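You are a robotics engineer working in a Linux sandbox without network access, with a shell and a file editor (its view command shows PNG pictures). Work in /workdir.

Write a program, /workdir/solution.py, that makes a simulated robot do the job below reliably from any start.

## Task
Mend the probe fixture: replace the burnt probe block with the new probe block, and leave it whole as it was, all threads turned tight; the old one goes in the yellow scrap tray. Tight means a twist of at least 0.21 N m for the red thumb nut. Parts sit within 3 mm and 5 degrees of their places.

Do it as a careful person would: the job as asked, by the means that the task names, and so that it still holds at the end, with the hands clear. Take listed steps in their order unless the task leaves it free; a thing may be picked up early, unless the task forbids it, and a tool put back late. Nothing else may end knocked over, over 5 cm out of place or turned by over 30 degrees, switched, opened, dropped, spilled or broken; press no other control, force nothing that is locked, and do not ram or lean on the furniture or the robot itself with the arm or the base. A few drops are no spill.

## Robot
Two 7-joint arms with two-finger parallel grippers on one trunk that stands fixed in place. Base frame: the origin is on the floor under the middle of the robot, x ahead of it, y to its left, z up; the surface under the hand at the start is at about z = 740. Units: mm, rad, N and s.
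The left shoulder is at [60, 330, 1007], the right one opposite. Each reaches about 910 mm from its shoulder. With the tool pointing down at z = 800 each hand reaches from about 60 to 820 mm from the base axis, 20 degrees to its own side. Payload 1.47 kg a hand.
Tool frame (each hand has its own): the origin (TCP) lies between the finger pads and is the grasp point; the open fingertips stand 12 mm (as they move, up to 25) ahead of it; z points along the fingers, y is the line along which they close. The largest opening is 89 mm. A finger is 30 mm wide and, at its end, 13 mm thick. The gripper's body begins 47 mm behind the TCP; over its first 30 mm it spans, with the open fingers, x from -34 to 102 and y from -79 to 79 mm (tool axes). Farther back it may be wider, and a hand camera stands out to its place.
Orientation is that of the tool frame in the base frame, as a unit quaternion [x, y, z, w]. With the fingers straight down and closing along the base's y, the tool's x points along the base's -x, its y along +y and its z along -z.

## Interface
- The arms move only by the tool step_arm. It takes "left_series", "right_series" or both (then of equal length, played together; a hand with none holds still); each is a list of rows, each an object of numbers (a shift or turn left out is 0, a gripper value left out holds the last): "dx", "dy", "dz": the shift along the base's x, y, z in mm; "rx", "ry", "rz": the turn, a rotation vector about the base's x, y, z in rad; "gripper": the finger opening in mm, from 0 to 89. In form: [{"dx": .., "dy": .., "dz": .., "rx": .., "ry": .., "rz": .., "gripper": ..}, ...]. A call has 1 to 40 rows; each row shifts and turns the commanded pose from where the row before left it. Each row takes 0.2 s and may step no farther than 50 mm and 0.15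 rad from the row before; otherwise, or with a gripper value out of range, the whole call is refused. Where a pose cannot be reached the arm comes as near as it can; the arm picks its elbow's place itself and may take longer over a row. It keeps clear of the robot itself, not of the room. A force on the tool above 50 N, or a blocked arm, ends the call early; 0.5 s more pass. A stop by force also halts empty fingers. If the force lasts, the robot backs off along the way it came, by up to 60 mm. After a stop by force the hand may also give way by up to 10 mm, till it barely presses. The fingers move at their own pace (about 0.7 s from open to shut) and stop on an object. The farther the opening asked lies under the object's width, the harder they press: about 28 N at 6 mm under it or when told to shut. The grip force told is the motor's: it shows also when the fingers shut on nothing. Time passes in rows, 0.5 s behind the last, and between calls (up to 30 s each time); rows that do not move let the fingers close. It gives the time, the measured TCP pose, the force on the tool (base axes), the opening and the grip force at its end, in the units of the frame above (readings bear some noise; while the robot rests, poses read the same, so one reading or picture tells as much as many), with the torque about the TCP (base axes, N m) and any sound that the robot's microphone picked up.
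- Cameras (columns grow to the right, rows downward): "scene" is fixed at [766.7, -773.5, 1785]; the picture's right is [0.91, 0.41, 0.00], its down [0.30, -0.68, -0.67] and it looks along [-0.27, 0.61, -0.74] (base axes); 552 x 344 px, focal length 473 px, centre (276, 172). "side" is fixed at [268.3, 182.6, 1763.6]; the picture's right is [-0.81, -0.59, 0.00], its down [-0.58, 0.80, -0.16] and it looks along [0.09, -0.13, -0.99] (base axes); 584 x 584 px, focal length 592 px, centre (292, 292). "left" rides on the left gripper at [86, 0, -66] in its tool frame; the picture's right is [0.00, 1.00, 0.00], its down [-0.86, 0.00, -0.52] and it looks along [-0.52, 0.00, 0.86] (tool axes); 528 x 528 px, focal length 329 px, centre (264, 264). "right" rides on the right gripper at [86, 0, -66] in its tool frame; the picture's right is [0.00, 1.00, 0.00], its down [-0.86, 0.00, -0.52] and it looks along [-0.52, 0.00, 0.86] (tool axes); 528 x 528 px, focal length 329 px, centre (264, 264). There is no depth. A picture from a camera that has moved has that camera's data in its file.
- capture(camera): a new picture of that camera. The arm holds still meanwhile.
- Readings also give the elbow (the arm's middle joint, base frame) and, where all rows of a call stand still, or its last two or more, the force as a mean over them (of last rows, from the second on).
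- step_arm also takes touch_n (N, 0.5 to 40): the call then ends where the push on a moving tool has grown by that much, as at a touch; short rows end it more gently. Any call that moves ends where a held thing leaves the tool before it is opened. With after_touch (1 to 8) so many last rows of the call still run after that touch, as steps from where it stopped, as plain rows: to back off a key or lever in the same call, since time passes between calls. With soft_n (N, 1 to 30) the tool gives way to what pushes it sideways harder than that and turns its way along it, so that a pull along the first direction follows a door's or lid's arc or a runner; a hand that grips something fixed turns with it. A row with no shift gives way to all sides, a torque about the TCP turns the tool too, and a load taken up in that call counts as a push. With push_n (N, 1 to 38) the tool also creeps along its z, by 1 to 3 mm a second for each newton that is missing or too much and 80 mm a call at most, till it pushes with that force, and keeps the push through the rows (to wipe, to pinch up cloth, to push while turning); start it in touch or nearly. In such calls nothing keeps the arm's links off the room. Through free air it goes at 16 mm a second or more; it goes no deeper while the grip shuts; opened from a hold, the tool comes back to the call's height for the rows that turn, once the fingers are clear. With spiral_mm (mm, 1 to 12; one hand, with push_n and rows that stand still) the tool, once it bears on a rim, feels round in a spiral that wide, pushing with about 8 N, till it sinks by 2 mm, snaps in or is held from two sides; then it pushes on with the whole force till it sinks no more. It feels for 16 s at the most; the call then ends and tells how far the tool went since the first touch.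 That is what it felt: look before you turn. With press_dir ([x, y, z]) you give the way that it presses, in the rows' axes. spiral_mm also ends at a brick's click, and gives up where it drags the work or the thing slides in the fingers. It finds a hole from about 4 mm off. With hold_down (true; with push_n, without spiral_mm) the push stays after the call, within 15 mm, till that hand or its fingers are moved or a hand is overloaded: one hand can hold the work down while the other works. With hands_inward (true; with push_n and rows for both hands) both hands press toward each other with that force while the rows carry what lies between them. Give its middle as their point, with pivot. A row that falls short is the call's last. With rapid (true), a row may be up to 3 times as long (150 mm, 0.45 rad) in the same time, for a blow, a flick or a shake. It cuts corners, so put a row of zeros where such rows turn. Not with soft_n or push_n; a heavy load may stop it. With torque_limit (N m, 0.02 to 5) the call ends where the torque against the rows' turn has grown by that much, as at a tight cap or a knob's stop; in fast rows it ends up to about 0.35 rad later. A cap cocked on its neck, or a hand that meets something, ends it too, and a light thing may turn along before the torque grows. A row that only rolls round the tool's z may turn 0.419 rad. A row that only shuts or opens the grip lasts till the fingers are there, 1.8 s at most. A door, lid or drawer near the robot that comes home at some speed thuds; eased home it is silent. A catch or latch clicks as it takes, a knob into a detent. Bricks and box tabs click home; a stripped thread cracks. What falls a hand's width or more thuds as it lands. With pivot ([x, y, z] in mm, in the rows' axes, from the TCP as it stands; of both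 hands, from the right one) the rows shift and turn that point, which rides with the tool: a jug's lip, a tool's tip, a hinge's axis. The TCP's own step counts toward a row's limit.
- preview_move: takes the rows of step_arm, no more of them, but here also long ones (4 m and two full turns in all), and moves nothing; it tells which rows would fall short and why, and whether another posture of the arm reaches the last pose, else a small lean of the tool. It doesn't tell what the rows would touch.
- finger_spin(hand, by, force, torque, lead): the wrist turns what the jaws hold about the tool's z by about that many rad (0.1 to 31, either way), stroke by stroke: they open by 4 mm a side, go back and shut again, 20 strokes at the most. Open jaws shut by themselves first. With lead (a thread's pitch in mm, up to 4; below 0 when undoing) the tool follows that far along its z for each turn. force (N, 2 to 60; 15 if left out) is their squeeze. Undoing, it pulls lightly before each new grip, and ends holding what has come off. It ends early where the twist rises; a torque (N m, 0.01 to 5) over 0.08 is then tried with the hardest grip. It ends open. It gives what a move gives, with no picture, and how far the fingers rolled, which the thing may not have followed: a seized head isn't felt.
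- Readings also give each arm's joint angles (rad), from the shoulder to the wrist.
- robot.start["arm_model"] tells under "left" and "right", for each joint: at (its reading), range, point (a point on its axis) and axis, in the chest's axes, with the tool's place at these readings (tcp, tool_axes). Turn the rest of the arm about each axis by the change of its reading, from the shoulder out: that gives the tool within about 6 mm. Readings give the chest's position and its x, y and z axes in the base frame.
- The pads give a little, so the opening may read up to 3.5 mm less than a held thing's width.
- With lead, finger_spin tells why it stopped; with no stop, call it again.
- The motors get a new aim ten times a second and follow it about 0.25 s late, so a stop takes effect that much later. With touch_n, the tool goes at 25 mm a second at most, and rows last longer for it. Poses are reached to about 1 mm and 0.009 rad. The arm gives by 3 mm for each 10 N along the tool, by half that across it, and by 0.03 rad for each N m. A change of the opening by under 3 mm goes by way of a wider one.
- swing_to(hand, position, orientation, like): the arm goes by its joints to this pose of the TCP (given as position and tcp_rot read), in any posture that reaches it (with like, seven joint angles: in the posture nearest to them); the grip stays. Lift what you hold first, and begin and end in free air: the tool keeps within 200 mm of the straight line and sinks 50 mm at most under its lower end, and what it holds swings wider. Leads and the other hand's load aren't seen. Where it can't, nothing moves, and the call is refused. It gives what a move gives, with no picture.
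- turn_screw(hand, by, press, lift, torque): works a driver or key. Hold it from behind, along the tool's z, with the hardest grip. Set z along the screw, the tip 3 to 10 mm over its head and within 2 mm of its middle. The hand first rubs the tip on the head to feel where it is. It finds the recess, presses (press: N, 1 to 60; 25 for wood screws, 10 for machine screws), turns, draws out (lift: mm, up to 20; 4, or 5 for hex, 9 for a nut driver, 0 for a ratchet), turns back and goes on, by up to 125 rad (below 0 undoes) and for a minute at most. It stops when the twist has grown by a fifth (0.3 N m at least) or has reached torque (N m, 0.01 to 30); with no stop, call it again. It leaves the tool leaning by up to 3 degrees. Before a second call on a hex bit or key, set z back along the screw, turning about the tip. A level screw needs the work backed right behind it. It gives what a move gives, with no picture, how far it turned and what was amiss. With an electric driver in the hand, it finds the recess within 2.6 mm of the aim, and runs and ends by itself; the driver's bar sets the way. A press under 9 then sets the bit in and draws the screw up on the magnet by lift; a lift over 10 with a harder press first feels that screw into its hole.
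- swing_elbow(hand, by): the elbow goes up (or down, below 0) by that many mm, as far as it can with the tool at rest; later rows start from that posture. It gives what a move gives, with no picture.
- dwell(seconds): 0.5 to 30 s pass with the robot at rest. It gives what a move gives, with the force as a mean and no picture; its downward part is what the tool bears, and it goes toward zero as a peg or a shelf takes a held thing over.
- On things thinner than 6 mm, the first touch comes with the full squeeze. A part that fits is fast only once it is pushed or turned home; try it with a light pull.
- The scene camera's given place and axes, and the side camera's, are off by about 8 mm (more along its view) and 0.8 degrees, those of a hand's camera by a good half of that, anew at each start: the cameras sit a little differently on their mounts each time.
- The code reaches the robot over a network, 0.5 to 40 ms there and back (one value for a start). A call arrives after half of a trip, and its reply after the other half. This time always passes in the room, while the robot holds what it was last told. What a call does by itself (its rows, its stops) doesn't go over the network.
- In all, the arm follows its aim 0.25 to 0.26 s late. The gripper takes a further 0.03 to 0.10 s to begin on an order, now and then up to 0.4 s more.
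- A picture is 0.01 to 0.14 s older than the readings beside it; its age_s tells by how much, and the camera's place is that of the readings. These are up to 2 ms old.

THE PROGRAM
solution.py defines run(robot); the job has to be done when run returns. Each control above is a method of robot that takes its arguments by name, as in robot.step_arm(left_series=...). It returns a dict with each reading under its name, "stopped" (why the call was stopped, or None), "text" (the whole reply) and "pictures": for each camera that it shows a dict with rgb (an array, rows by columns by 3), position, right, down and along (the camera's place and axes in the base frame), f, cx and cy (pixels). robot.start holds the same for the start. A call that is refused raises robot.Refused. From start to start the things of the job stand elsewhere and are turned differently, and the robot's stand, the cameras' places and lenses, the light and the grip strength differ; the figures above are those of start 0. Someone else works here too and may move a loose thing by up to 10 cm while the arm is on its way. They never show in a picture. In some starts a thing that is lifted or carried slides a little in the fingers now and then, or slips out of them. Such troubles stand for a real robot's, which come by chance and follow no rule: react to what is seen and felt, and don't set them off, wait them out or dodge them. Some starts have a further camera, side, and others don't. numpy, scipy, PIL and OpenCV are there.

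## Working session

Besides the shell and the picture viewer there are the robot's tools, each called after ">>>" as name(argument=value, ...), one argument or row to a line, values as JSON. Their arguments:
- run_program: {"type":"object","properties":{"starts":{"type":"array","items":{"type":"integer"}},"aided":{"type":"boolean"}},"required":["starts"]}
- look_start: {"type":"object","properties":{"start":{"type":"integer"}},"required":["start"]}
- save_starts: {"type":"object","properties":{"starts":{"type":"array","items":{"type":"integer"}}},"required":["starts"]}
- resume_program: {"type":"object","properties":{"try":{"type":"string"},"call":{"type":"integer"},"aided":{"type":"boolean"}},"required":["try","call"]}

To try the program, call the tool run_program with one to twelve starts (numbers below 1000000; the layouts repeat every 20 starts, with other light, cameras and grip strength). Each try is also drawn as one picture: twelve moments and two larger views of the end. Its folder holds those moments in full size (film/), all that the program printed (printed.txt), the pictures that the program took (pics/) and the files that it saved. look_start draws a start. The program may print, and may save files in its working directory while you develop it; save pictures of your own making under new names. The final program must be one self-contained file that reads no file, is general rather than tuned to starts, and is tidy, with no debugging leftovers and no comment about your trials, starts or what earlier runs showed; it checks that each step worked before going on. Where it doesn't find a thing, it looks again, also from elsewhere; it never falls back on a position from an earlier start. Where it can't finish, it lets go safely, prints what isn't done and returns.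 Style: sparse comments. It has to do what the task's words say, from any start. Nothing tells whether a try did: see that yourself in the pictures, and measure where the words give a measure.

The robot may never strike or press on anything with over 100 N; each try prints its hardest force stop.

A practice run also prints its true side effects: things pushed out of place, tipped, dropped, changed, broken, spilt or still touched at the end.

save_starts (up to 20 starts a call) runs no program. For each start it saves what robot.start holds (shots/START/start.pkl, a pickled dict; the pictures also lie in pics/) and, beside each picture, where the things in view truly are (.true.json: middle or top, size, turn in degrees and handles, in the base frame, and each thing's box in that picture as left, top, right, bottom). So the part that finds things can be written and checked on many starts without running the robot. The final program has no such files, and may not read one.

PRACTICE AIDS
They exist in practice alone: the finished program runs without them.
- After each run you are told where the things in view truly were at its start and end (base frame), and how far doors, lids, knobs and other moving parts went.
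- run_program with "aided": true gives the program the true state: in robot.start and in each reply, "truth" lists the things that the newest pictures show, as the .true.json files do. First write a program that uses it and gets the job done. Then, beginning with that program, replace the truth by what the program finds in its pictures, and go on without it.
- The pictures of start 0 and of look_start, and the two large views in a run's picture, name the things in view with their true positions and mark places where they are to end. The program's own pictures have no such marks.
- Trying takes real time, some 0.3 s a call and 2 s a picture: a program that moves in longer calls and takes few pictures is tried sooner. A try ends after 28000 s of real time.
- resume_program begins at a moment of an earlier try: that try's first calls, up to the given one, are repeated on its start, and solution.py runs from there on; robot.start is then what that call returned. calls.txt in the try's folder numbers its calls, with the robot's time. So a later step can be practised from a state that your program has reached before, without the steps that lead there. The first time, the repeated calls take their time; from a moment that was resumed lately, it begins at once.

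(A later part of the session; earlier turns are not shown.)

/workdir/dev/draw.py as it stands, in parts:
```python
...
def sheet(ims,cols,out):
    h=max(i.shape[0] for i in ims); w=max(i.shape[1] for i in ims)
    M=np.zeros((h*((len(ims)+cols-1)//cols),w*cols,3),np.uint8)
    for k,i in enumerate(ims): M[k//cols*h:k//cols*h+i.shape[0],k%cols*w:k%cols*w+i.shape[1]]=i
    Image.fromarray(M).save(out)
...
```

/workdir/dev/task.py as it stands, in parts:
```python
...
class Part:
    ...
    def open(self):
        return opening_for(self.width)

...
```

```bash
cd /workdir && sed -n 340,482p dev/task.py
```

```text
            nut.pose = pose @ seat
        return support > 0.6

    def oriented(self, part, pose, views):
        """Of the two poses with the same outline, the one that agrees with the red end or the last known turn."""
        if part.shape is BLOCK:
            red = toward_red(pose, RED_STRIPE, views)
            return pose if red is None and part is self.old else red
        if part.pose is not None and pose[:2, 0] @ part.pose[:2, 0] < 0:
            return pose @ frame(yaw=PI)
        return pose

    def find(self, arm, part, place=None):
        place = part.pose[:3, 3] if place is None else place
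        for shift in ((0, 0), (-90, 110), (90, 110), (-90, -110), (90, -110), (0, 260)):
            centre = np.r_[place[:2] + shift, 0]
            if self.recognise(part, self.look_around(arm, centre), centre, 300):
                return
        raise Trouble(f"the {part.name} was not found")

    def recognise(self, part, views, centre, radius):
        spots = grid(centre, radius, 5 if part.shape.round else 7)
        spots[:, 2] = self.table if part is self.tray else self.ground(spots, part)
        others = [other.pose[:3, 3] for other in self.parts
                  if other is not part and other.shape is part.shape and other.pose is not None]
        results = []
        for guess in search(part.model, views, spots, 5) + [self.fixture] * (part.shape is BLOCK):
            if guess is self.fixture:
                pose, support = fit(IN_POCKET, guess, views, UNMOVED, 1.5)
            else:
                pose, support = fit(part.model, guess, views, np.add(LEVEL, [4, 4, 2, 0, 0, 0.1]), 12)
            if support < 0.8 and part is not self.tray:
                pose, support = best([(pose, support), fit(part.model, guess, views, ANYHOW, 14)])
            lowest = apply(pose, part.shape.vertices)[:, 2].min()
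            stands = self.table - 6 < lowest < self.ground(apply(pose, part.shape.base), part, 5).max() + 6
            top = apply(pose, part.shape.ring(-4, part.shape.height))
            coloured = sum(view.votes(part.shape.colour, top).sum() for view in views) > 0
            apart = all(norm(pose[:3, 3] - other) > 20 for other in others)
            self.log("  candidate", part.name, guess, pose, support, stands, [int(view.votes(part.shape.colour, top).sum()) for view in views])  # DBG
            if support > 0.62 and stands and coloured and apart:
                results.append((self.oriented(part, pose, views), support))
        results = [(pose, support) for pose, support in results if pose is not None]
        if results:
            part.pose = best(results)[0]
            self.log("found", part.name, part.pose)  # DBG
        return bool(results)

    def match(self, part, pose, view, spread, reach):
        models = [part.model]
        if part.shape is BLOCK:
            models = [IN_POCKET if part.off(self.fixture)[0] < 4 else part.model, IN_SHADE]
        return best(fit(model, pose, [view], spread, reach) for model in models)

    def track(self, part, view, spread=LEVEL):
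        """Update the pose of a part that lies near where it is thought to be."""
        pose, support = self.match(part, part.pose, view, UNMOVED, 1.5)
        if support < 0.75:
            moved, better = self.match(part, part.pose, view, spread, 8)
            pose = moved if better > support + 0.1 else pose
        pose, support = self.match(part, pose, view, spread, 1.5)
        self.log("  track", part.name, pose, support)  # DBG
        if support > 0.45:
            part.pose = pose
        return support > 0.45

    # Handling things

    def best_grasp(self, arm, part, goal):
        """The hand's pose in the part's frame, and the width gripped, that leave most room here and at the goal."""
        turns, shifts, spans = (0, PI), (0, 12, -12, 24, -24), [(0, part.breadth)]
        if part.shape.round:
            turns, shifts = split(inv(part.pose) @ self.fixture)[1] + np.arange(12) * PI / 6, (0,)
        if part is self.plate:
            spans += [(side * (part.breadth - RIM) / 2, RIM) for side in (-1, 1)]
        options = []
        for turn, shift, (offset, width), lift in product(turns, shifts, spans, (0, 3)):
            by_rim = width == RIM
            grasp = frame((shift, offset, part.grasp_height + 3 * by_rim + lift), turn)
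            cost = self.hand_cost(arm, part.pose @ grasp, part, width) + lift + abs(shift) * (2 if by_rim else 1 / 6)
            if not part.shape.round:
                cost += self.hand_cost(arm, raised(goal @ grasp, 150 * by_rim), part, width)
            options.append((cost + 10 * by_rim, grasp, width))
        cost, grasp, width = min(options, key=lambda option: option[0])
        self.log("  grasp", part.name, grasp, float(cost), float(arm.wrist_for(part.pose @ grasp)))  # DBG
        if cost > 50 or tilt(part.pose) > 1.0:
            raise Trouble(f"the {part.name} lies where it cannot be gripped")
        return grasp, width

    def draw_near(self, arm, part):
        """With the hand leaning out, hook a part that lies too far off and slide it closer."""
        offset = part.pose[:2, 3] - arm.shoulder
        out = offset / norm(offset)
        beyond = ((apply(part.pose, part.shape.vertices)[:, :2] - arm.shoulder) @ out).max() + 22
        position = np.r_[arm.shoulder + beyond * out, part.pose[2, 3] + 33]
        hook = frame(position, arm.yaw_for(position, 0), (0.6 * out[1], -0.6 * out[0], 0))
        self.travel(arm, raised(hook, 50), 10)
        if not arm.move(hook, step=4, touch_n=5):
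            arm.move(frame((*out * (REACH - 50 - norm(offset)), 0)) @ hook, step=4, touch_n=8)
        arm.move(frame((*out * 6, 10)) @ arm.aim, step=4)

    def take(self, arm, part, goal):
        if norm(part.pose[:2, 3] - arm.shoulder) > REACH:
            self.draw_near(arm, part)
            raise Trouble(f"the {part.name} was out of reach")
        grasp, part.width = self.best_grasp(arm, part, goal)
        hand = part.pose @ grasp
        self.travel(arm, hand @ frame((0, 0, 55)), part.open)
        if not self.track(part, arm.look()) or norm((part.pose @ grasp - hand)[:3, 3]) > 15:
            raise Trouble(f"the {part.name} was not where it had been")
        hand = part.pose @ grasp
        arm.settle(hand @ frame((0, 0, part.solids[-1].height + 30 - part.grasp_height)))
        if arm.move(hand, step=4, touch_n=6):
            arm.move(arm.aim @ frame((0, 0, 1.5)))
        seen = self.track(part, arm.look())
        if not seen or (np.abs(inv(arm.aim) @ part.pose @ grasp)[:3, 3] > (6, 4, 3.5)).any():
            arm.move(arm.aim @ frame((0, 0, 40)), step=15)
            raise Trouble(f"the fingers did not get round the {part.name}")
        arm.move(part.shut, rest=1)
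        self.note_hold(arm, part)

    def note_hold(self, arm, part):
        if abs(arm.read("opening") - part.width + 1) > 3.5:
            raise Trouble(f"the fingers did not close on the {part.name}")
        (x, y, z), yaw, lean = split(inv(arm.pose) @ part.pose)
        y = np.copysign(part.breadth - part.width, y) / 2
        yaw = 0 if part.shape.round else PI * np.round(yaw / PI)
        part.held, arm.load = frame((x, y, z), yaw, lean * [0, 1, 0]), part
        part.pose = arm.pose @ part.held
        self.log("  holds", part.name, part.held, arm.read("opening"), arm.read("gripper_force"))  # DBG

    def still_holds(self, arm):
        """Keep the load's pose up to date; a load that is gone is dropped from the books."""
        part = arm.load
        if part:
            part.pose = arm.pose @ part.held
            if arm.read("opening") < part.width - 5.5:
                arm.load = None
        return arm.load is not None

    def check_hold(self, arm, part):
        if not self.still_holds(arm):
            raise Trouble(f"the {part.name} slipped")
```

```bash
cd /workdir && cat dev/build.py dev/tail.py dev/rec.py dev/draw.py dev/build_drop.sh dev/tail_drop.py; ls my runs | head -120; cat my/stats.py
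```

```text
import sys,re
s=open('/workdir/dev/vision.py').read()+open('/workdir/dev/task.py').read()
if 'final' in sys.argv:
    s=''.join(l for l in s.splitlines(True) if not l.rstrip().endswith('# DBG'))
    s=re.sub(r'\n\n\n(    (def|#|@))',r'\n\n\1',s)
elif len(sys.argv)>1: s+='\n\n'+open(sys.argv[1]).read()
open('/workdir/solution.py','w').write(s); compile(s,'solution.py','exec'); print(len(s.splitlines()),'lines')
import pickle as _pk
_rec, _n = [], {}
_vi, _fit, _run = View.__init__, fit, run
def _view_init(self, picture, camera):
    _vi(self, picture, camera)
    self.key = np.array(picture["position"])
View.__init__ = _view_init
def fit(model, pose, views, spread, reach=10.0, mount_spread=None):
    import sys
    mount = views[0].camera.mount.copy()
    out = _fit(model, pose, views, spread, reach, mount_spread)
    names = {id(v): k for k, v in globals().items() if isinstance(v, Shape)}
    _rec.append(dict(by=sys._getframe(1).f_code.co_name, model=[(names.get(id(s), 'POCKET'), t) for s, t in model], pose=pose, views=[v.key for v in views], spread=spread, reach=reach, ms=mount_spread, mount=mount, balance=views[0].camera.balance, out=out))
    return out
def run(robot):
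    try: _run(robot)
    finally: _pk.dump(_rec, open('fits.pkl', 'wb'))
_calls = []
_call = Arm.call
def _rec_call(self, control, **a):
    reply = _call(self, control, **a)
    _calls.append((self.name, control, {k: (len(v) if k.endswith('series') else v) for k, v in a.items()}, {k: v for k, v in reply.items() if k not in ('pictures', 'text')}, reply['text'][-150:]))
    return reply
Arm.call = _rec_call
_run2 = run
def run(robot):
    try: _run2(robot)
    finally: _pk.dump(_calls, open('calls.pkl', 'wb'))
import sys,pickle,glob,json,numpy as np
sys.path.insert(0,'/workdir/dev')
from draw import *
ns={}
exec(open('/workdir/dev/vision.py').read()+open('/workdir/dev/task.py').read(),ns)
globals().update({k:v for k,v in ns.items() if not k.startswith('__')})
class Run:
    def __init__(s,name):
        s.dir=glob.glob('/workdir/runs/*%s'%name)[-1] if '_' not in name else '/workdir/runs/'+name
        s.fits=pickle.load(open(s.dir+'/fits.pkl','rb'))
        s.files=sorted(glob.glob(s.dir+'/pics/*left.png')+glob.glob(s.dir+'/pics/*right.png'))
        s.pos=np.array([json.load(open(f[:-4]+'.json'))['position'] for f in s.files])
    def file(s,key,after=0):
        d=np.linalg.norm(s.pos-key,axis=1); return s.files[int(d.argmin())]
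    def views(s,r):
        out=[]
        cam=None
        for k in r['views']:
            p=picture(s.file(k))
            if cam is None: cam=Camera(p); cam.balance=r['balance']; cam.mount=r['mount'].copy()
            v=View(p,cam); v.file=s.file(k); out.append(v)
        return out
    def model(s,r): return [(IN_POCKET[0][0] if n=='POCKET' else ns[n],t) for n,t in r['model']]
def show(w): return "[%.1f %.1f %.1f y%.1f t%.1f]" % (*w[:3, 3], np.degrees(split(w)[1]), np.degrees(tilt(w)))
import numpy as np, cv2
from PIL import Image
def draw(v,items,apply,scale=2,mask=None,crop=None):
    im=np.clip(v.rgb/v.level*.6,0,1)
    if mask: im[...,2]=np.clip(im[...,2]+.35*v.masks[mask],0,1)
    im=cv2.resize((im*255).astype(np.uint8),None,fx=scale,fy=scale,interpolation=cv2.INTER_CUBIC)
    S=lambda p:((p+.5)*scale-.5)
    for shape,pose in items:
        h=cv2.convexHull(v.project(apply(pose,shape.vertices)).astype(np.float32))[:,0]
        cv2.polylines(im,[np.round(S(h)*16).astype(np.int32)],True,(0,255,255),1,cv2.LINE_AA,4)
        p,f,n,w,_=v.edges(shape,pose,3)
        for q in f: cv2.circle(im,tuple(np.round(S(q)*16).astype(int)),24,(255,0,255),-1,cv2.LINE_AA,4)
    if crop: im=im[int(crop[1]*scale):int(crop[3]*scale),int(crop[0]*scale):int(crop[2]*scale)]
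    return im
def sheet(ims,cols,out):
    h=max(i.shape[0] for i in ims); w=max(i.shape[1] for i in ims)
    M=np.zeros((h*((len(ims)+cols-1)//cols),w*cols,3),np.uint8)
    for k,i in enumerate(ims): M[k//cols*h:k//cols*h+i.shape[0],k%cols*w:k%cols*w+i.shape[1]]=i
    Image.fromarray(M).save(out)
import json,glob
def picture(f):
    f=f[:-4] if f.endswith('.png') else f
    p={k:(np.array(v) if isinstance(v,list) else v) for k,v in json.load(open(f+'.json')).items()}
    p['rgb']=np.array(Image.open(f+'.png').convert('RGB')); return p
def pics(run,cam=''): return sorted(glob.glob(glob.glob('/workdir/runs/%03d_*'%run)[0]+'/pics/*%s.png'%cam))
#!/bin/bash
cd /workdir
(cat dev/tail.py; sed "s/^DROPS = .*/DROPS = $1/" dev/tail_drop.py) > my/tail_tmp.py
python3 dev/build.py my/tail_tmp.py
import pickle as _pk, random as _rnd, os as _os, time as _time
_rng = _rnd.SystemRandom()
_done = set()
_carry = Job.carry
DROPS = eval(open('/workdir/dev/drops.txt').read()) if False else __DROPS__
def _drop_carry(self, arm, part, goal, height):
    key = (part.name, bool(SLAB.covers(self.fixture, goal[:3, 3])))
    if part.shape.round or key in _done or key not in DROPS:
        return _carry(self, arm, part, goal, height)
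    _done.add(key)
    where = _rng.uniform(*DROPS[key])
    move = arm.move
    def dropping(*targets, **options):
        if options.get("step") != 45:
            return move(*targets, **options)
        if part.name == "guard plate" and abs(where) < 30:
            ends = [norm((t @ part.held)[:2, 3] - self.fixture[:2, 3]) for t in targets]
            if not key[1]:
                a, b = arm.aim, targets[0]
            elif ends[-1] < 3:
                move(*targets[:-1], **options); a, b = arm.aim, targets[-1]
            else:
                return move(*targets, **options)
            t = where / 37 if not key[1] else 1 - where / 37
            mid = a.copy(); mid[:3, 3] += t * (b[:3, 3] - a[:3, 3])
            move(mid, part.width + 5, rest=1, **options)
            part.pose, arm.load = mid @ part.held, None
            self.log("DROP", key, inv(self.fixture) @ part.pose)
            raise Trouble("drop %s %.0f" % (part.name, where))
        for i, target in enumerate(targets):
            d = norm((target @ part.held)[:2, 3] - self.fixture[:2, 3])
            if (d < where) if key[1] else (d > where):
                move(*targets[:i + 1], part.width + 5, *targets[i + 1:i + 2], **options)
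                part.pose = target @ part.held
                arm.load = None
                self.log("DROP", key, inv(self.fixture) @ part.pose)
                raise Trouble("drop %s %.0f" % (part.name, d))
        return move(*targets, **options)
    arm.move = dropping
    try:
        return _carry(self, arm, part, goal, height)
    finally:
        del arm.move
Job.carry = _drop_carry
_steps = Job.steps
Job.steps = lambda self: _steps(self)[:8]
_recover = Job.recover
def _rec2(self, arm, part):
    _recover(self, arm, part)
    self.log("RECOVERED", part.name, inv(self.fixture) @ part.pose)
Job.recover = _rec2
my:
a.png
b.png
band.py
cal0r.npy
dev_swing.py
elb.py
elb2.py
hand_old.png
kin.py
lean109.png
left_a.png
right_a.png
s35.png
s39.png
scene_a.png
scene_b.png
solution_018.py
stats.py
tail_tmp.py
task_018.py
task_024.py
tray.png
trayfit.py
v106.png
v106.py
v117.png
v117.py
v44.png
v44.py
vision_018.py
vision_024.py
walls.png
win.png
win.py

runs:
002_start0
003_start0
004_start0
005_start0
006_start0
007_start0
008_start0
009_start0
010_start0
011_start0
012_start0
013_start0
014_start0
015_start20
015_start21
016_start22
016_start23
016_start24
016_start25
016_start26
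016_start27
017_start28
017_start29
017_start30
017_start31
017_start32
017_start33
017_start34
017_start35
017_start36
017_start37
017_start38
017_start39
018_start20
018_start35
018_start36
018_start37
018_start39
018_start45
018_start47
018_start51
019_start11
019_start15
019_start31
019_start35
019_start47
019_start51
020_start11
020_start35
020_start51
021_start40
021_start41
021_start42
021_start43
021_start44
021_start46
021_start48
021_start55
021_start57
021_start65
021_start67
021_start71
022_start26
022_start33
022_start44
022_start51
022_start55
022_start57
022_start67
022_start71
023_start71
024_start100
024_start101
024_start102
024_start103
024_start104
024_start105
024_start106
024_start107
024_start108
024_start109
024_start110
024_start111
import glob,re,sys,os,numpy as np
for pat in sys.argv[1:]:
  for d in sorted(glob.glob('/workdir/runs/%s_*'%pat)):
    f=d+'/log.txt' if os.path.exists(d+'/log.txt') else d+'/printed.txt'
    t=open(f).read()
    secs=re.split(r'\d+ == ',t)
    pulls=[s.count('pull') for s in secs if 'nut' in s.split('\n')[0]]
    grip=re.findall(r'holds (\w+ \w+) .*\] \S+ (\S+)',t)
    spins=[re.findall(r'spin (\S+) (\d)',s) for s in secs if s.startswith('screw')]
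    tr=[float(x) for x in re.findall(r'track .*\] (\S+)',t)]
    m=re.search(r'coarse .*\] (\S+)',t); c=re.search(r'touched (\S+) .*?\] (\S+)',t); rc=re.search(r'right camera .*?\] (\S+)',t)
    print(d[-11:].lstrip('_/'),pulls,'grip',[g for _,g in grip[:3]],'spins',[(len(s),s[-1][0]) if s else None for s in spins],'stop',re.findall(r'stroke (\d+)',t),'coarse',m and m.group(1),'cal',c and c.groups(),rc and rc.group(1),'mintrack',sorted(tr)[:2],'spiral',t.count('spiral'))
```

```bash
cd /workdir && sed -n 322,342p dev/task.py; echo ------; cat runs/029_start125/log.txt | sed -n 1,400p | cut -c1-220 | grep -v pull | head -120
```

```text
        head = apply(pose @ NUT_SEATS[0], (0, 0, NUT.height + fingertips(0)))
        above = arm.upright(head + [0, 0, 22], STROKE)
        self.travel(arm, above, 0)
        if not arm.move(raised(above, -44), step=2, touch_n=3):
            return False
        shift = arm.pose[2, 3] - head[2]
        arm.move(raised(arm.aim, 15), 89)
        pose = raised(pose, shift)
        self.table = pose[2, 3] - FIXTURE_HEIGHT
        for turn in (PI, 0):
            arm.move(pose @ frame((0, 0, 90), turn))
            views.append(arm.look())
        for reach in (8, 3):
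            pose, support = fit(ASSEMBLY, pose, [*views, arm.first_view], [5, 5, 0.01, 1e-4, 1e-4, 0.05], reach, MOUNT)
        self.log("touched", shift, pose, support, np.round(arm.camera.mount * [1, 1, 1, 100, 100, 100], 1))  # DBG
        self.fixture = self.old.pose = pose
        self.plate.pose = pose @ PLATE_SEAT
        for nut, seat in zip(self.nuts, NUT_SEATS):
            nut.pose = pose @ seat
        return support > 0.6

------
0 == find the fixture elbows 1303.60 1250.80
3 coarse [404.0 -82.2 782.8 y89.8 t0.0] 0.71
18 calibrated [397.3 -79.4 788.8 y90.1 t0.0] 0.92 [-3.  -2.1  3.2 -0.4  0.6 -0.2]
37 touched 1.53 [397.4 -79.4 790.3 y90.1 t0.0] 0.94 [-3.1 -1.1  2.1 -0.3  0.6 -0.2]
37 == find the new block elbows 1271.10 1284.50
51   candidate new block [498.2 237.6 740.3 y20.0 t0.0] [491.6 237.2 741.5 y21.1 t0.1] 0.85 True [24, 24, 13]
51   candidate new block [463.2 251.6 740.3 y120.0 t0.0] [461.8 252.8 744.2 y111.4 t8.5] 0.44 True [2, -2, 10]
51   candidate new block [519.2 251.6 740.3 y20.0 t0.0] [519.1 251.8 738.8 y21.3 t12.2] 0.51 True [6, 6, 8]
51   candidate new block [470.2 223.6 740.3 y30.0 t0.0] [468.5 232.1 738.8 y21.0 t11.5] 0.51 True [10, 6, -2]
51   candidate new block [498.2 265.6 740.3 y120.0 t0.0] [504.5 269.6 744.1 y112.7 t10.3] 0.41 True [0, -2, 8]
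51   candidate new block [397.4 -79.4 790.3 y90.1 t0.0] [399.3 -88.2 769.9 y92.2 t10.2] 0.18 True [-11, -17, -6]
51 found new block [491.6 237.2 741.5 y21.1 t0.1]
51 == take off the first nut elbows 1305.10 1284.50
133   holds thumb nut [-0.2 0.0 -30.0 y0.0 t0.0] 28.30 27.60
134   in hand [-0.3 0.3 -30.2 y-0.0 t0.0] 0.86 28.30 27.10
140   in hand [-0.3 -0.6 -30.3 y-0.0 t0.1] 0.95 28.30 27.30
144   gap -0.59 [-0.2 -0.5] [-0.7, -0.8, 0.3]
148   track thumb nut [449.3 -8.0 790.7 y90.0 t0.2] 0.99
148 == take off the second nut elbows 1277.00 1284.50
228   holds thumb nut [-0.1 -0.0 -30.0 y0.0 t0.0] 27.40 26.90
229   in hand [-0.3 0.1 -30.4 y-0.0 t0.0] 0.89 27.40 27.40
234   in hand [-0.4 -0.4 -30.6 y-0.0 t0.1] 0.98 27.40 27.00
239   gap -0.58 [-0.1 -0.3] [0.8, 0.0, 0.5]
243   track thumb nut [449.5 -150.3 790.7 y89.8 t0.1] 1.00
243 == take off the guard plate elbows 1214.70 1284.50
243 spot [417.1 140.6 740.3 y-179.9 t0.0] 575.68
243   grasp guard plate [0.0 0.0 24.0 y0.0 t0.0] 0.24 -0.69
249   track guard plate [397.2 -79.2 812.3 y90.0 t0.1] 0.99
255   track guard plate [397.4 -79.3 812.6 y90.0 t0.1] 0.97
257   holds guard plate [0.3 0.0 -24.2 y0.0 t0.1] 55.90 27.80
261 TROUBLE stopped in row 7 (left hand): the held thing left the tool; the commanded pose is now the measured one
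262 spot [417.1 140.6 740.3 y-179.9 t0.0] 580.56
262 TROUBLE the guard plate slipped
277   candidate guard plate [358.2 -31.9 790.3 y100.0 t0.0] [356.1 -32.8 799.2 y93.3 t57.2] 0.44 True [-8, 22, 0]
277   candidate guard plate [337.2 -10.9 790.3 y100.0 t0.0] [354.8 -10.5 798.3 y93.4 t56.5] 0.41 True [-10, 20, -6]
277   candidate guard plate [372.2 -10.9 790.3 y90.0 t0.0] [371.9 -14.2 813.2 y93.0 t37.9] 0.26 True [-10, -10, -10]
277   candidate guard plate [351.2 -59.9 790.3 y90.0 t0.0] [356.7 -45.7 798.4 y93.0 t56.7] 0.41 True [-10, 10, 2]
277   candidate guard plate [337.2 17.1 790.3 y90.0 t0.0] [343.3 24.7 808.5 y93.2 t26.4] 0.20 True [-12, -10, -12]
291   candidate guard plate [338.2 -26.9 790.3 y90.0 t0.0] [336.7 -28.6 797.0 y91.1 t0.0] 0.25 False [-10, -4, -10]
291   candidate guard plate [373.2 -19.9 790.3 y90.0 t0.0] [363.2 -27.0 798.9 y93.0 t61.0] 0.45 True [-4, -8, 24]
291   candidate guard plate [366.2 -47.9 790.3 y100.0 t0.0] [363.7 -36.9 799.0 y93.1 t61.0] 0.44 True [-6, -8, 24]
291   candidate guard plate [338.2 22.1 790.3 y110.0 t0.0] [355.8 27.8 802.1 y93.5 t63.3] 0.28 True [-10, 6, -10]
291   candidate guard plate [373.2 8.1 790.3 y80.0 t0.0] [360.8 16.9 798.7 y92.7 t61.1] 0.32 True [-11, -12, 8]
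305   candidate guard plate [336.2 -26.9 790.3 y90.0 t0.0] [334.8 -30.7 779.0 y87.6 t15.9] 0.44 True [0, 20, -3]
305   candidate guard plate [308.2 -33.9 740.3 y100.0 t0.0] [325.7 -31.4 765.3 y93.1 t10.0] 0.44 True [0, 20, -6]
305   candidate guard plate [357.2 -47.9 790.3 y100.0 t0.0] [366.2 -29.0 825.2 y109.4 t30.0] 0.33 True [0, 9, -13]
305   candidate guard plate [385.2 -33.9 798.3 y120.0 t0.0] [380.9 -31.1 802.3 y123.0 t10.3] 0.12 True [0, -5, -12]
305   candidate guard plate [336.2 15.1 790.3 y100.0 t0.0] [336.7 21.4 784.8 y86.9 t16.2] 0.31 True [-5, 2, -10]
319   candidate guard plate [380.2 -22.9 790.3 y100.0 t0.0] [381.7 -28.2 775.3 y92.5 t29.3] 0.59 True [-4, -10, 24]
319   candidate guard plate [387.2 47.1 750.3 y90.0 t0.0] [379.2 35.0 773.1 y91.6 t29.4] 0.49 True [-4, -10, 8]
319   candidate guard plate [380.2 5.1 790.3 y90.0 t0.0] [380.0 8.2 774.6 y92.4 t29.5] 0.54 True [-4, -10, 18]
319   candidate guard plate [345.2 -22.9 790.3 y90.0 t0.0] [343.0 -29.0 785.1 y93.0 t0.0] 0.31 True [-4, -8, -6]
319   candidate guard plate [436.2 -57.9 790.3 y30.0 t0.0] [447.9 -83.4 789.5 y3.6 t0.0] 0.18 True [-1, -3, -10]
333   candidate guard plate [336.2 -22.9 790.3 y90.0 t0.0] [344.1 -31.2 785.5 y96.0 t40.3] 0.43 True [-5, 10, 4]
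333   candidate guard plate [336.2 -50.9 790.3 y90.0 t0.0] [344.4 -39.1 786.5 y96.4 t40.2] 0.40 True [-5, 2, 4]
333   candidate guard plate [336.2 19.1 790.3 y90.0 t0.0] [339.4 25.4 785.5 y93.9 t34.3] 0.44 True [-4, 8, -2]
333   candidate guard plate [357.2 5.1 790.3 y90.0 t0.0] [364.4 0.2 810.1 y95.4 t48.7] 0.23 True [-11, -10, -3]
333   candidate guard plate [336.2 -113.9 790.3 y90.0 t0.0] [348.9 -107.5 798.4 y96.9 t43.2] 0.25 True [-5, -8, -8]
347   candidate guard plate [400.2 -23.9 790.3 y130.0 t0.0] [389.4 -26.1 801.0 y128.7 t6.9] 0.15 True [-15, 4, 0]
347   candidate guard plate [323.2 -23.9 790.3 y60.0 t0.0] [320.1 -23.7 787.3 y44.5 t43.8] 0.25 True [-12, 8, 0]
347   candidate guard plate [253.2 -2.9 740.3 y10.0 t0.0] [282.5 13.4 750.5 y8.2 t25.8] 0.19 False [-10, -6, 0]
347   candidate guard plate [337.2 25.1 790.3 y90.0 t0.0] [336.9 25.1 785.6 y93.1 t14.0] 0.27 True [-10, -6, 0]
347   candidate guard plate [358.2 -2.9 790.3 y70.0 t0.0] [354.3 2.1 802.9 y36.0 t62.8] 0.41 False [0, 15, 0]
347 TROUBLE the guard plate was not found
361   candidate guard plate [358.2 -31.9 790.3 y100.0 t0.0] [356.1 -32.5 799.6 y93.3 t57.0] 0.42 True [-8, 24, 2]
361   candidate guard plate [337.2 -10.9 790.3 y100.0 t0.0] [341.9 -19.2 816.4 y92.0 t16.6] 0.23 True [-8, -8, -10]
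361   candidate guard plate [372.2 -10.9 790.3 y90.0 t0.0] [373.4 -28.3 820.5 y93.1 t33.8] 0.39 True [-6, -8, -8]
361   candidate guard plate [337.2 17.1 790.3 y90.0 t0.0] [344.0 24.5 808.2 y93.2 t29.3] 0.19 True [-12, -10, -12]
361   candidate guard plate [372.2 17.1 790.3 y80.0 t0.0] [357.7 26.0 804.1 y92.6 t69.1] 0.32 True [8, -10, -10]
374   candidate guard plate [373.2 -19.9 790.3 y90.0 t0.0] [363.1 -26.8 799.0 y93.0 t60.6] 0.45 True [-5, -6, 24]
374   candidate guard plate [338.2 -26.9 790.3 y90.0 t0.0] [336.5 -29.0 796.1 y91.0 t0.0] 0.24 True [-10, -4, -10]
374   candidate guard plate [366.2 -47.9 790.3 y100.0 t0.0] [363.7 -36.3 799.1 y93.0 t60.6] 0.44 True [-7, -8, 24]
374   candidate guard plate [338.2 22.1 790.3 y110.0 t0.0] [355.7 28.2 802.5 y93.5 t63.4] 0.28 True [-10, 6, -10]
374   candidate guard plate [373.2 29.1 790.3 y90.0 t0.0] [369.8 30.7 807.6 y92.9 t33.1] 0.19 True [-12, -12, -10]
388   candidate guard plate [336.2 -26.9 790.3 y90.0 t0.0] [338.3 -30.6 783.2 y91.3 t15.0] 0.46 True [0, 20, -6]
388   candidate guard plate [308.2 -33.9 740.3 y80.0 t0.0] [325.0 -28.4 766.3 y80.7 t18.2] 0.35 True [0, 22, -8]
388   candidate guard plate [385.2 -33.9 798.3 y120.0 t0.0] [379.8 -31.3 801.5 y121.7 t11.1] 0.12 True [0, -5, -11]
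388   candidate guard plate [357.2 -47.9 790.3 y100.0 t0.0] [366.0 -29.3 825.1 y108.9 t30.0] 0.35 True [0, 9, -11]
388   candidate guard plate [336.2 8.1 790.3 y90.0 t0.0] [335.3 -2.3 781.5 y87.4 t16.2] 0.34 True [-1, 8, -7]
401   candidate guard plate [380.2 -22.9 790.3 y100.0 t0.0] [381.8 -28.4 774.9 y92.4 t29.4] 0.59 True [-4, -10, 24]
401   candidate guard plate [387.2 40.1 750.3 y90.0 t0.0] [379.5 31.2 772.5 y91.5 t29.4] 0.50 True [-4, -10, 8]
401   candidate guard plate [380.2 5.1 790.3 y90.0 t0.0] [379.9 11.6 774.1 y92.4 t29.6] 0.53 True [-4, -10, 18]
401   candidate guard plate [408.2 -36.9 812.3 y50.0 t0.0] [391.5 -29.7 796.1 y52.2 t45.4] 0.12 True [-4, -16, -4]
401   candidate guard plate [387.2 -57.9 826.3 y90.0 t0.0] [384.5 -54.9 829.6 y94.2 t13.4] 0.23 True [-5, -12, -14]
415   candidate guard plate [336.2 -29.9 790.3 y90.0 t0.0] [343.5 -31.0 783.2 y96.2 t40.3] 0.45 True [-5, 10, 4]
415   candidate guard plate [336.2 -57.9 790.3 y90.0 t0.0] [344.4 -44.4 785.5 y96.6 t40.6] 0.39 True [-5, 6, 6]
415   candidate guard plate [336.2 5.1 790.3 y90.0 t0.0] [339.2 3.0 781.0 y93.8 t31.2] 0.34 True [-6, 16, -1]
415   candidate guard plate [315.2 47.1 740.3 y100.0 t0.0] [338.4 38.0 769.4 y95.0 t37.3] 0.48 True [-4, 6, 13]
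415   candidate guard plate [336.2 -113.9 790.3 y90.0 t0.0] [348.2 -112.1 796.5 y95.9 t42.2] 0.24 True [-4, -6, -8]
430   candidate guard plate [400.2 -23.9 790.3 y130.0 t0.0] [387.7 -26.9 800.1 y129.0 t6.1] 0.14 True [-18, 4, 0]
430   candidate guard plate [337.2 18.1 790.3 y100.0 t0.0] [337.3 18.0 786.0 y94.6 t14.5] 0.29 True [-11, -5, 0]
430   candidate guard plate [246.2 -23.9 740.3 y0.0 t0.0] [244.6 -23.1 739.5 y2.7 t0.0] 0.14 True [-6, -4, 0]
430   candidate guard plate [358.2 -30.9 790.3 y80.0 t0.0] [351.7 -33.1 791.1 y72.3 t0.0] 0.21 True [-8, -2, 0]
430   candidate guard plate [323.2 -23.9 790.3 y60.0 t0.0] [321.9 -24.3 789.7 y46.1 t45.1] 0.24 True [-12, 8, 0]
430 TROUBLE the guard plate was not found
446   candidate guard plate [365.2 -31.9 790.3 y100.0 t0.0] [360.9 -30.8 804.1 y93.0 t69.1] 0.45 True [24, -4, -6]
446   candidate guard plate [337.2 -31.9 790.3 y90.0 t0.0] [344.5 -30.3 836.4 y90.1 t46.4] 0.24 False [-2, -6, -6]
446   candidate guard plate [337.2 10.1 790.3 y100.0 t0.0] [344.8 24.0 802.5 y93.3 t28.0] 0.19 True [-12, -12, -12]
446   candidate guard plate [337.2 -87.9 790.3 y80.0 t0.0] [359.0 -86.2 798.1 y92.9 t56.6] 0.31 True [-12, 6, -8]
446   candidate guard plate [337.2 -59.9 790.3 y90.0 t0.0] [337.3 -60.9 793.4 y93.0 t0.0] 0.19 True [-12, -8, -8]
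459   candidate guard plate [373.2 -19.9 790.3 y90.0 t0.0] [363.2 -26.3 799.4 y93.0 t60.6] 0.45 True [-5, -6, 24]
459   candidate guard plate [352.2 -40.9 790.3 y100.0 t0.0] [356.9 -30.6 825.9 y107.8 t63.9] 0.31 True [-9, -12, 24]
459   candidate guard plate [338.2 -19.9 790.3 y90.0 t0.0] [336.2 -28.6 794.5 y91.0 t0.0] 0.24 True [-10, -4, -10]
459   candidate guard plate [338.2 29.1 790.3 y110.0 t0.0] [350.1 26.9 840.7 y121.9 t66.3] 0.20 True [-16, -16, 4]
459   candidate guard plate [373.2 8.1 790.3 y80.0 t0.0] [361.0 16.0 799.2 y92.8 t60.7] 0.33 True [-12, -12, 8]
472   candidate guard plate [336.2 -33.9 790.3 y90.0 t0.0] [338.2 -30.8 782.6 y91.6 t14.9] 0.48 True [0, 15, -6]
472   candidate guard plate [308.2 -33.9 740.3 y100.0 t0.0] [324.7 -31.4 763.3 y92.9 t9.8] 0.45 True [0, 20, -8]
472   candidate guard plate [385.2 -33.9 798.3 y120.0 t0.0] [380.9 -31.1 803.5 y122.7 t11.7] 0.11 True [0, -4, -14]
472   candidate guard plate [357.2 -47.9 790.3 y100.0 t0.0] [362.4 -30.5 814.1 y111.9 t24.0] 0.36 True [0, 15, -13]
472   candidate guard plate [301.2 8.1 740.3 y90.0 t0.0] [303.9 -2.1 737.7 y81.2 t14.3] 0.30 False [0, 6, -12]
488   candidate guard plate [380.2 -22.9 790.3 y100.0 t0.0] [381.6 -27.8 775.4 y92.9 t29.2] 0.58 True [-4, -10, 24]
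488   candidate guard plate [387.2 47.1 750.3 y90.0 t0.0] [379.2 36.1 773.0 y91.5 t29.3] 0.50 True [-4, -10, 8]
488   candidate guard plate [387.2 5.1 790.3 y90.0 t0.0] [379.9 9.2 774.5 y92.2 t29.3] 0.55 True [-4, -10, 18]
488   candidate guard plate [436.2 -57.9 790.3 y30.0 t0.0] [448.0 -83.5 789.5 y3.8 t0.0] 0.19 True [-1, -3, -8]
488   candidate guard plate [408.2 -36.9 812.3 y50.0 t0.0] [392.2 -33.5 790.8 y50.0 t45.5] 0.10 True [-5, -16, -2]
502   candidate guard plate [336.2 -22.9 790.3 y90.0 t0.0] [344.1 -30.9 784.6 y95.9 t40.3] 0.46 True [-5, 12, 4]
502   candidate guard plate [336.2 -57.9 790.3 y90.0 t0.0] [345.0 -47.5 787.0 y96.6 t40.3] 0.39 True [-5, 4, 2]
502   candidate guard plate [336.2 5.1 790.3 y90.0 t0.0] [339.9 3.0 782.4 y94.2 t31.6] 0.34 True [-7, 12, -1]
502   candidate guard plate [336.2 -113.9 790.3 y90.0 t0.0] [348.6 -106.7 796.8 y96.6 t42.8] 0.27 True [-5, -8, -6]
502   candidate guard plate [336.2 33.1 790.3 y90.0 t0.0] [339.5 26.1 785.3 y93.8 t34.2] 0.45 True [-4, 8, -2]
```

```bash
cd /workdir && cat runs/029_start126/log.txt | cut -c1-220 | grep -v pull | tail -40; ls runs/029_start125 runs/029_start125/pics
```

```text
309   gap -0.04 [ 0.8 -1.2] [-1.2, 0.3, 3.7]
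313   track guard plate [467.5 278.8 739.7 y179.6 t0.3] 1.00
313 == put the burnt block in the scrap tray elbows 1295.50 1285.30
332 right camera [446.8 19.9 790.2 y90.0 t0.0] 0.97 [-3.   3.2 10.1 -0.3  0.5  0.4]
332   candidate scrap tray [450.1 -265.1 740.2 y90.0 t0.0] [446.8 -259.5 739.6 y90.0 t0.3] 0.92 True [11, 14, 10, 0, 24]
332   candidate scrap tray [450.1 -223.1 740.2 y90.0 t0.0] [446.8 -214.7 739.8 y90.0 t0.0] 0.40 True [0, 8, -2, -1, 6]
332   candidate scrap tray [464.1 -244.1 740.2 y0.0 t0.0] [462.0 -244.1 740.6 y0.2 t0.1] 0.59 True [2, 10, 10, 0, 10]
332   candidate scrap tray [429.1 -237.1 740.2 y0.0 t0.0] [431.5 -244.1 740.6 y-0.1 t0.1] 0.58 True [10, 11, 0, 0, 10]
332   candidate scrap tray [450.1 -293.1 740.2 y90.0 t0.0] [446.8 -294.2 739.8 y89.9 t0.1] 0.47 True [9, 2, 6, 0, 6]
332 found scrap tray [446.8 -259.5 739.6 y90.0 t0.3]
332   grasp burnt block [0.0 0.0 35.5 y180.0 t0.0] 0.45 -0.84
340   track burnt block [446.8 20.3 790.4 y90.2 t0.1] 0.93
346   track burnt block [447.0 20.6 790.7 y90.2 t0.6] 0.78
348   holds burnt block [-0.5 -0.0 -35.5 y-180.0 t0.5] 44.10 22.30
358   in hand [-0.4 -0.5 -35.7 y-179.9 t0.4] 0.98 44.10 22.00
358   track scrap tray [446.8 -257.9 742.5 y90.0 t0.4] 0.89
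363   gap 0.49 [ 0.8 -0.4] [-0.9, 0.9, 0.9]
367   track burnt block [448.0 -262.5 743.0 y90.2 t0.4] 0.96
370 == fit the new block elbows 1304.70 1275.30
370   grasp new block [0.0 0.0 35.5 y180.0 t0.0] 1.81 -0.12
376   track new block [589.4 -4.2 738.8 y-39.9 t0.1] 0.25
376 TROUBLE the new block was not where it had been
392   candidate new block [611.2 21.9 740.2 y140.0 t0.0] [610.2 20.7 739.7 y141.1 t0.0] 0.91 True [24, 24, 24]
392   candidate new block [590.2 35.9 740.2 y140.0 t0.0] [593.3 34.3 739.7 y140.9 t1.1] 0.56 True [10, 6, 10]
392   candidate new block [632.2 7.9 740.2 y140.0 t0.0] [628.4 6.0 740.0 y141.0 t0.0] 0.54 True [6, 6, 6]
392   candidate new block [618.2 -13.1 740.2 y60.0 t0.0] [613.4 -11.7 739.7 y50.9 t0.0] 0.36 True [2, -2, -2]
392   candidate new block [604.2 56.9 740.2 y60.0 t0.0] [608.0 52.4 741.8 y51.4 t4.0] 0.36 True [-2, -2, 0]
392   candidate new block [447.3 19.9 790.2 y90.0 t0.0] [452.1 21.8 792.9 y86.3 t17.6] 0.55 True [-20, -16, -22]
392 found new block [610.2 20.7 739.7 y-38.9 t0.0]
392   grasp new block [0.0 0.0 35.5 y180.0 t0.0] 1.52 -0.17
402   track new block [610.2 20.5 740.3 y-39.1 t0.4] 1.00
409   track new block [610.3 20.3 740.3 y-39.1 t0.7] 0.95
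410   holds new block [-0.1 -0.0 -35.3 y-180.0 t0.0] 44.00 22.60
418 TROUBLE the left hand fell short of its place
419 TROUBLE the left hand fell short of its place
421 TROUBLE the left hand fell short of its place
423 TROUBLE the left hand fell short of its place
425 TROUBLE the left hand fell short of its place
427 TROUBLE the left hand fell short of its place
429 TROUBLE the left hand fell short of its place
runs/029_start125:
calls.pkl
calls.txt
film
film.png
fits.pkl
log.txt
pics
printed.txt
solution.py

runs/029_start125/pics:
000_left.json
000_left.png
000_right.json
000_right.png
000_scene.json
000_scene.png
000_side.json
000_side.png
005_left.json
005_left.png
008_left.json
008_left.png
012_left.json
012_left.png
015_left.json
015_left.png
024_left.json
024_left.png
028_left.json
028_left.png
033_left.json
033_left.png
037_left.json
037_left.png
040_left.json
040_left.png
085_left.json
085_left.png
090_left.json
090_left.png
099_left.json
099_left.png
142_left.json
142_left.png
146_left.json
146_left.png
155_left.json
155_left.png
160_left.json
160_left.png
167_left.json
167_left.png
178_left.json
178_left.png
181_left.json
181_left.png
185_left.json
185_left.png
189_left.json
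189_left.png
192_left.json
192_left.png
195_left.json
195_left.png
200_left.json
200_left.png
203_left.json
203_left.png
206_left.json
206_left.png
211_left.json
211_left.png
214_left.json
214_left.png
217_left.json
217_left.png
221_left.json
221_left.png
225_left.json
225_left.png
228_left.json
228_left.png
232_left.json
232_left.png
235_left.json
235_left.png
239_left.json
239_left.png
245_left.json
245_left.png
248_left.json
248_left.png
251_left.json
251_left.png
256_left.json
256_left.png
259_left.json
259_left.png
262_left.json
262_left.png
266_left.json
266_left.png
269_left.json
269_left.png
273_left.json
273_left.png
277_left.json
277_left.png
280_left.json
280_left.png
283_left.json
283_left.png
287_left.json
287_left.png
291_left.json
291_left.png
294_left.json
294_left.png
298_left.json
298_left.png
301_left.json
301_left.png
304_left.json
304_left.png
311_left.json
311_left.png
314_left.json
314_left.png
317_left.json
317_left.png
321_left.json
321_left.png
324_left.json
324_left.png
328_left.json
328_left.png
332_left.json
332_left.png
335_left.json
335_left.png
338_left.json
338_left.png
342_left.json
342_left.png
346_left.json
346_left.png
349_left.json
349_left.png
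353_left.json
353_left.png
356_left.json
356_left.png
359_left.json
359_left.png
364_left.json
364_left.png
367_left.json
367_left.png
370_left.json
370_left.png
376_left.json
376_left.png
379_left.json
379_left.png
382_left.json
382_left.png
387_left.json
387_left.png
390_left.json
390_left.png
393_left.json
393_left.png
397_left.json
397_left.png
400_left.json
400_left.png
403_left.json
403_left.png
408_left.json
408_left.png
411_left.json
411_left.png
414_left.json
414_left.png
418_left.json
418_left.png
421_left.json
421_left.png
424_left.json
424_left.png
429_left.json
429_left.png
432_left.json
432_left.png
435_left.json
435_left.png
441_left.json
441_left.png
444_left.json
444_left.png
447_left.json
447_left.png
451_left.json
451_left.png
455_left.json
455_left.png
458_left.json
458_left.png
462_left.json
462_left.png
465_left.json
465_left.png
468_left.json
468_left.png
472_left.json
472_left.png
475_left.json
475_left.png
478_left.json
478_left.png
483_left.json
483_left.png
486_left.json
486_left.png
489_left.json
489_left.png
493_left.json
493_left.png
496_left.json
496_left.png
499_left.json
499_left.png
506_left.json
506_left.png
509_left.json
509_left.png
512_left.json
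512_left.png
516_left.json
516_left.png
519_left.json
519_left.png
522_left.json
522_left.png
526_left.json
526_left.png
529_left.json
529_left.png
532_left.json
532_left.png
537_left.json
537_left.png
540_left.json
540_left.png
543_left.json
543_left.png
547_left.json
547_left.png
550_left.json
550_left.png
553_left.json
553_left.png
557_left.json
557_left.png
560_left.json
560_left.png
564_left.json
564_left.png
```

```bash
cd /workdir && python3 - <<'E'
import sys; sys.path.insert(0,'dev')
from draw import *
d='runs/029_start125/pics/'
ims=[np.array(Image.open(d+n+'_left.png').convert('RGB')) for n in ('178','181','185','189','192','195')]
sheet(ims,3,'my/a.png')
E
```

```text
(no output)
```

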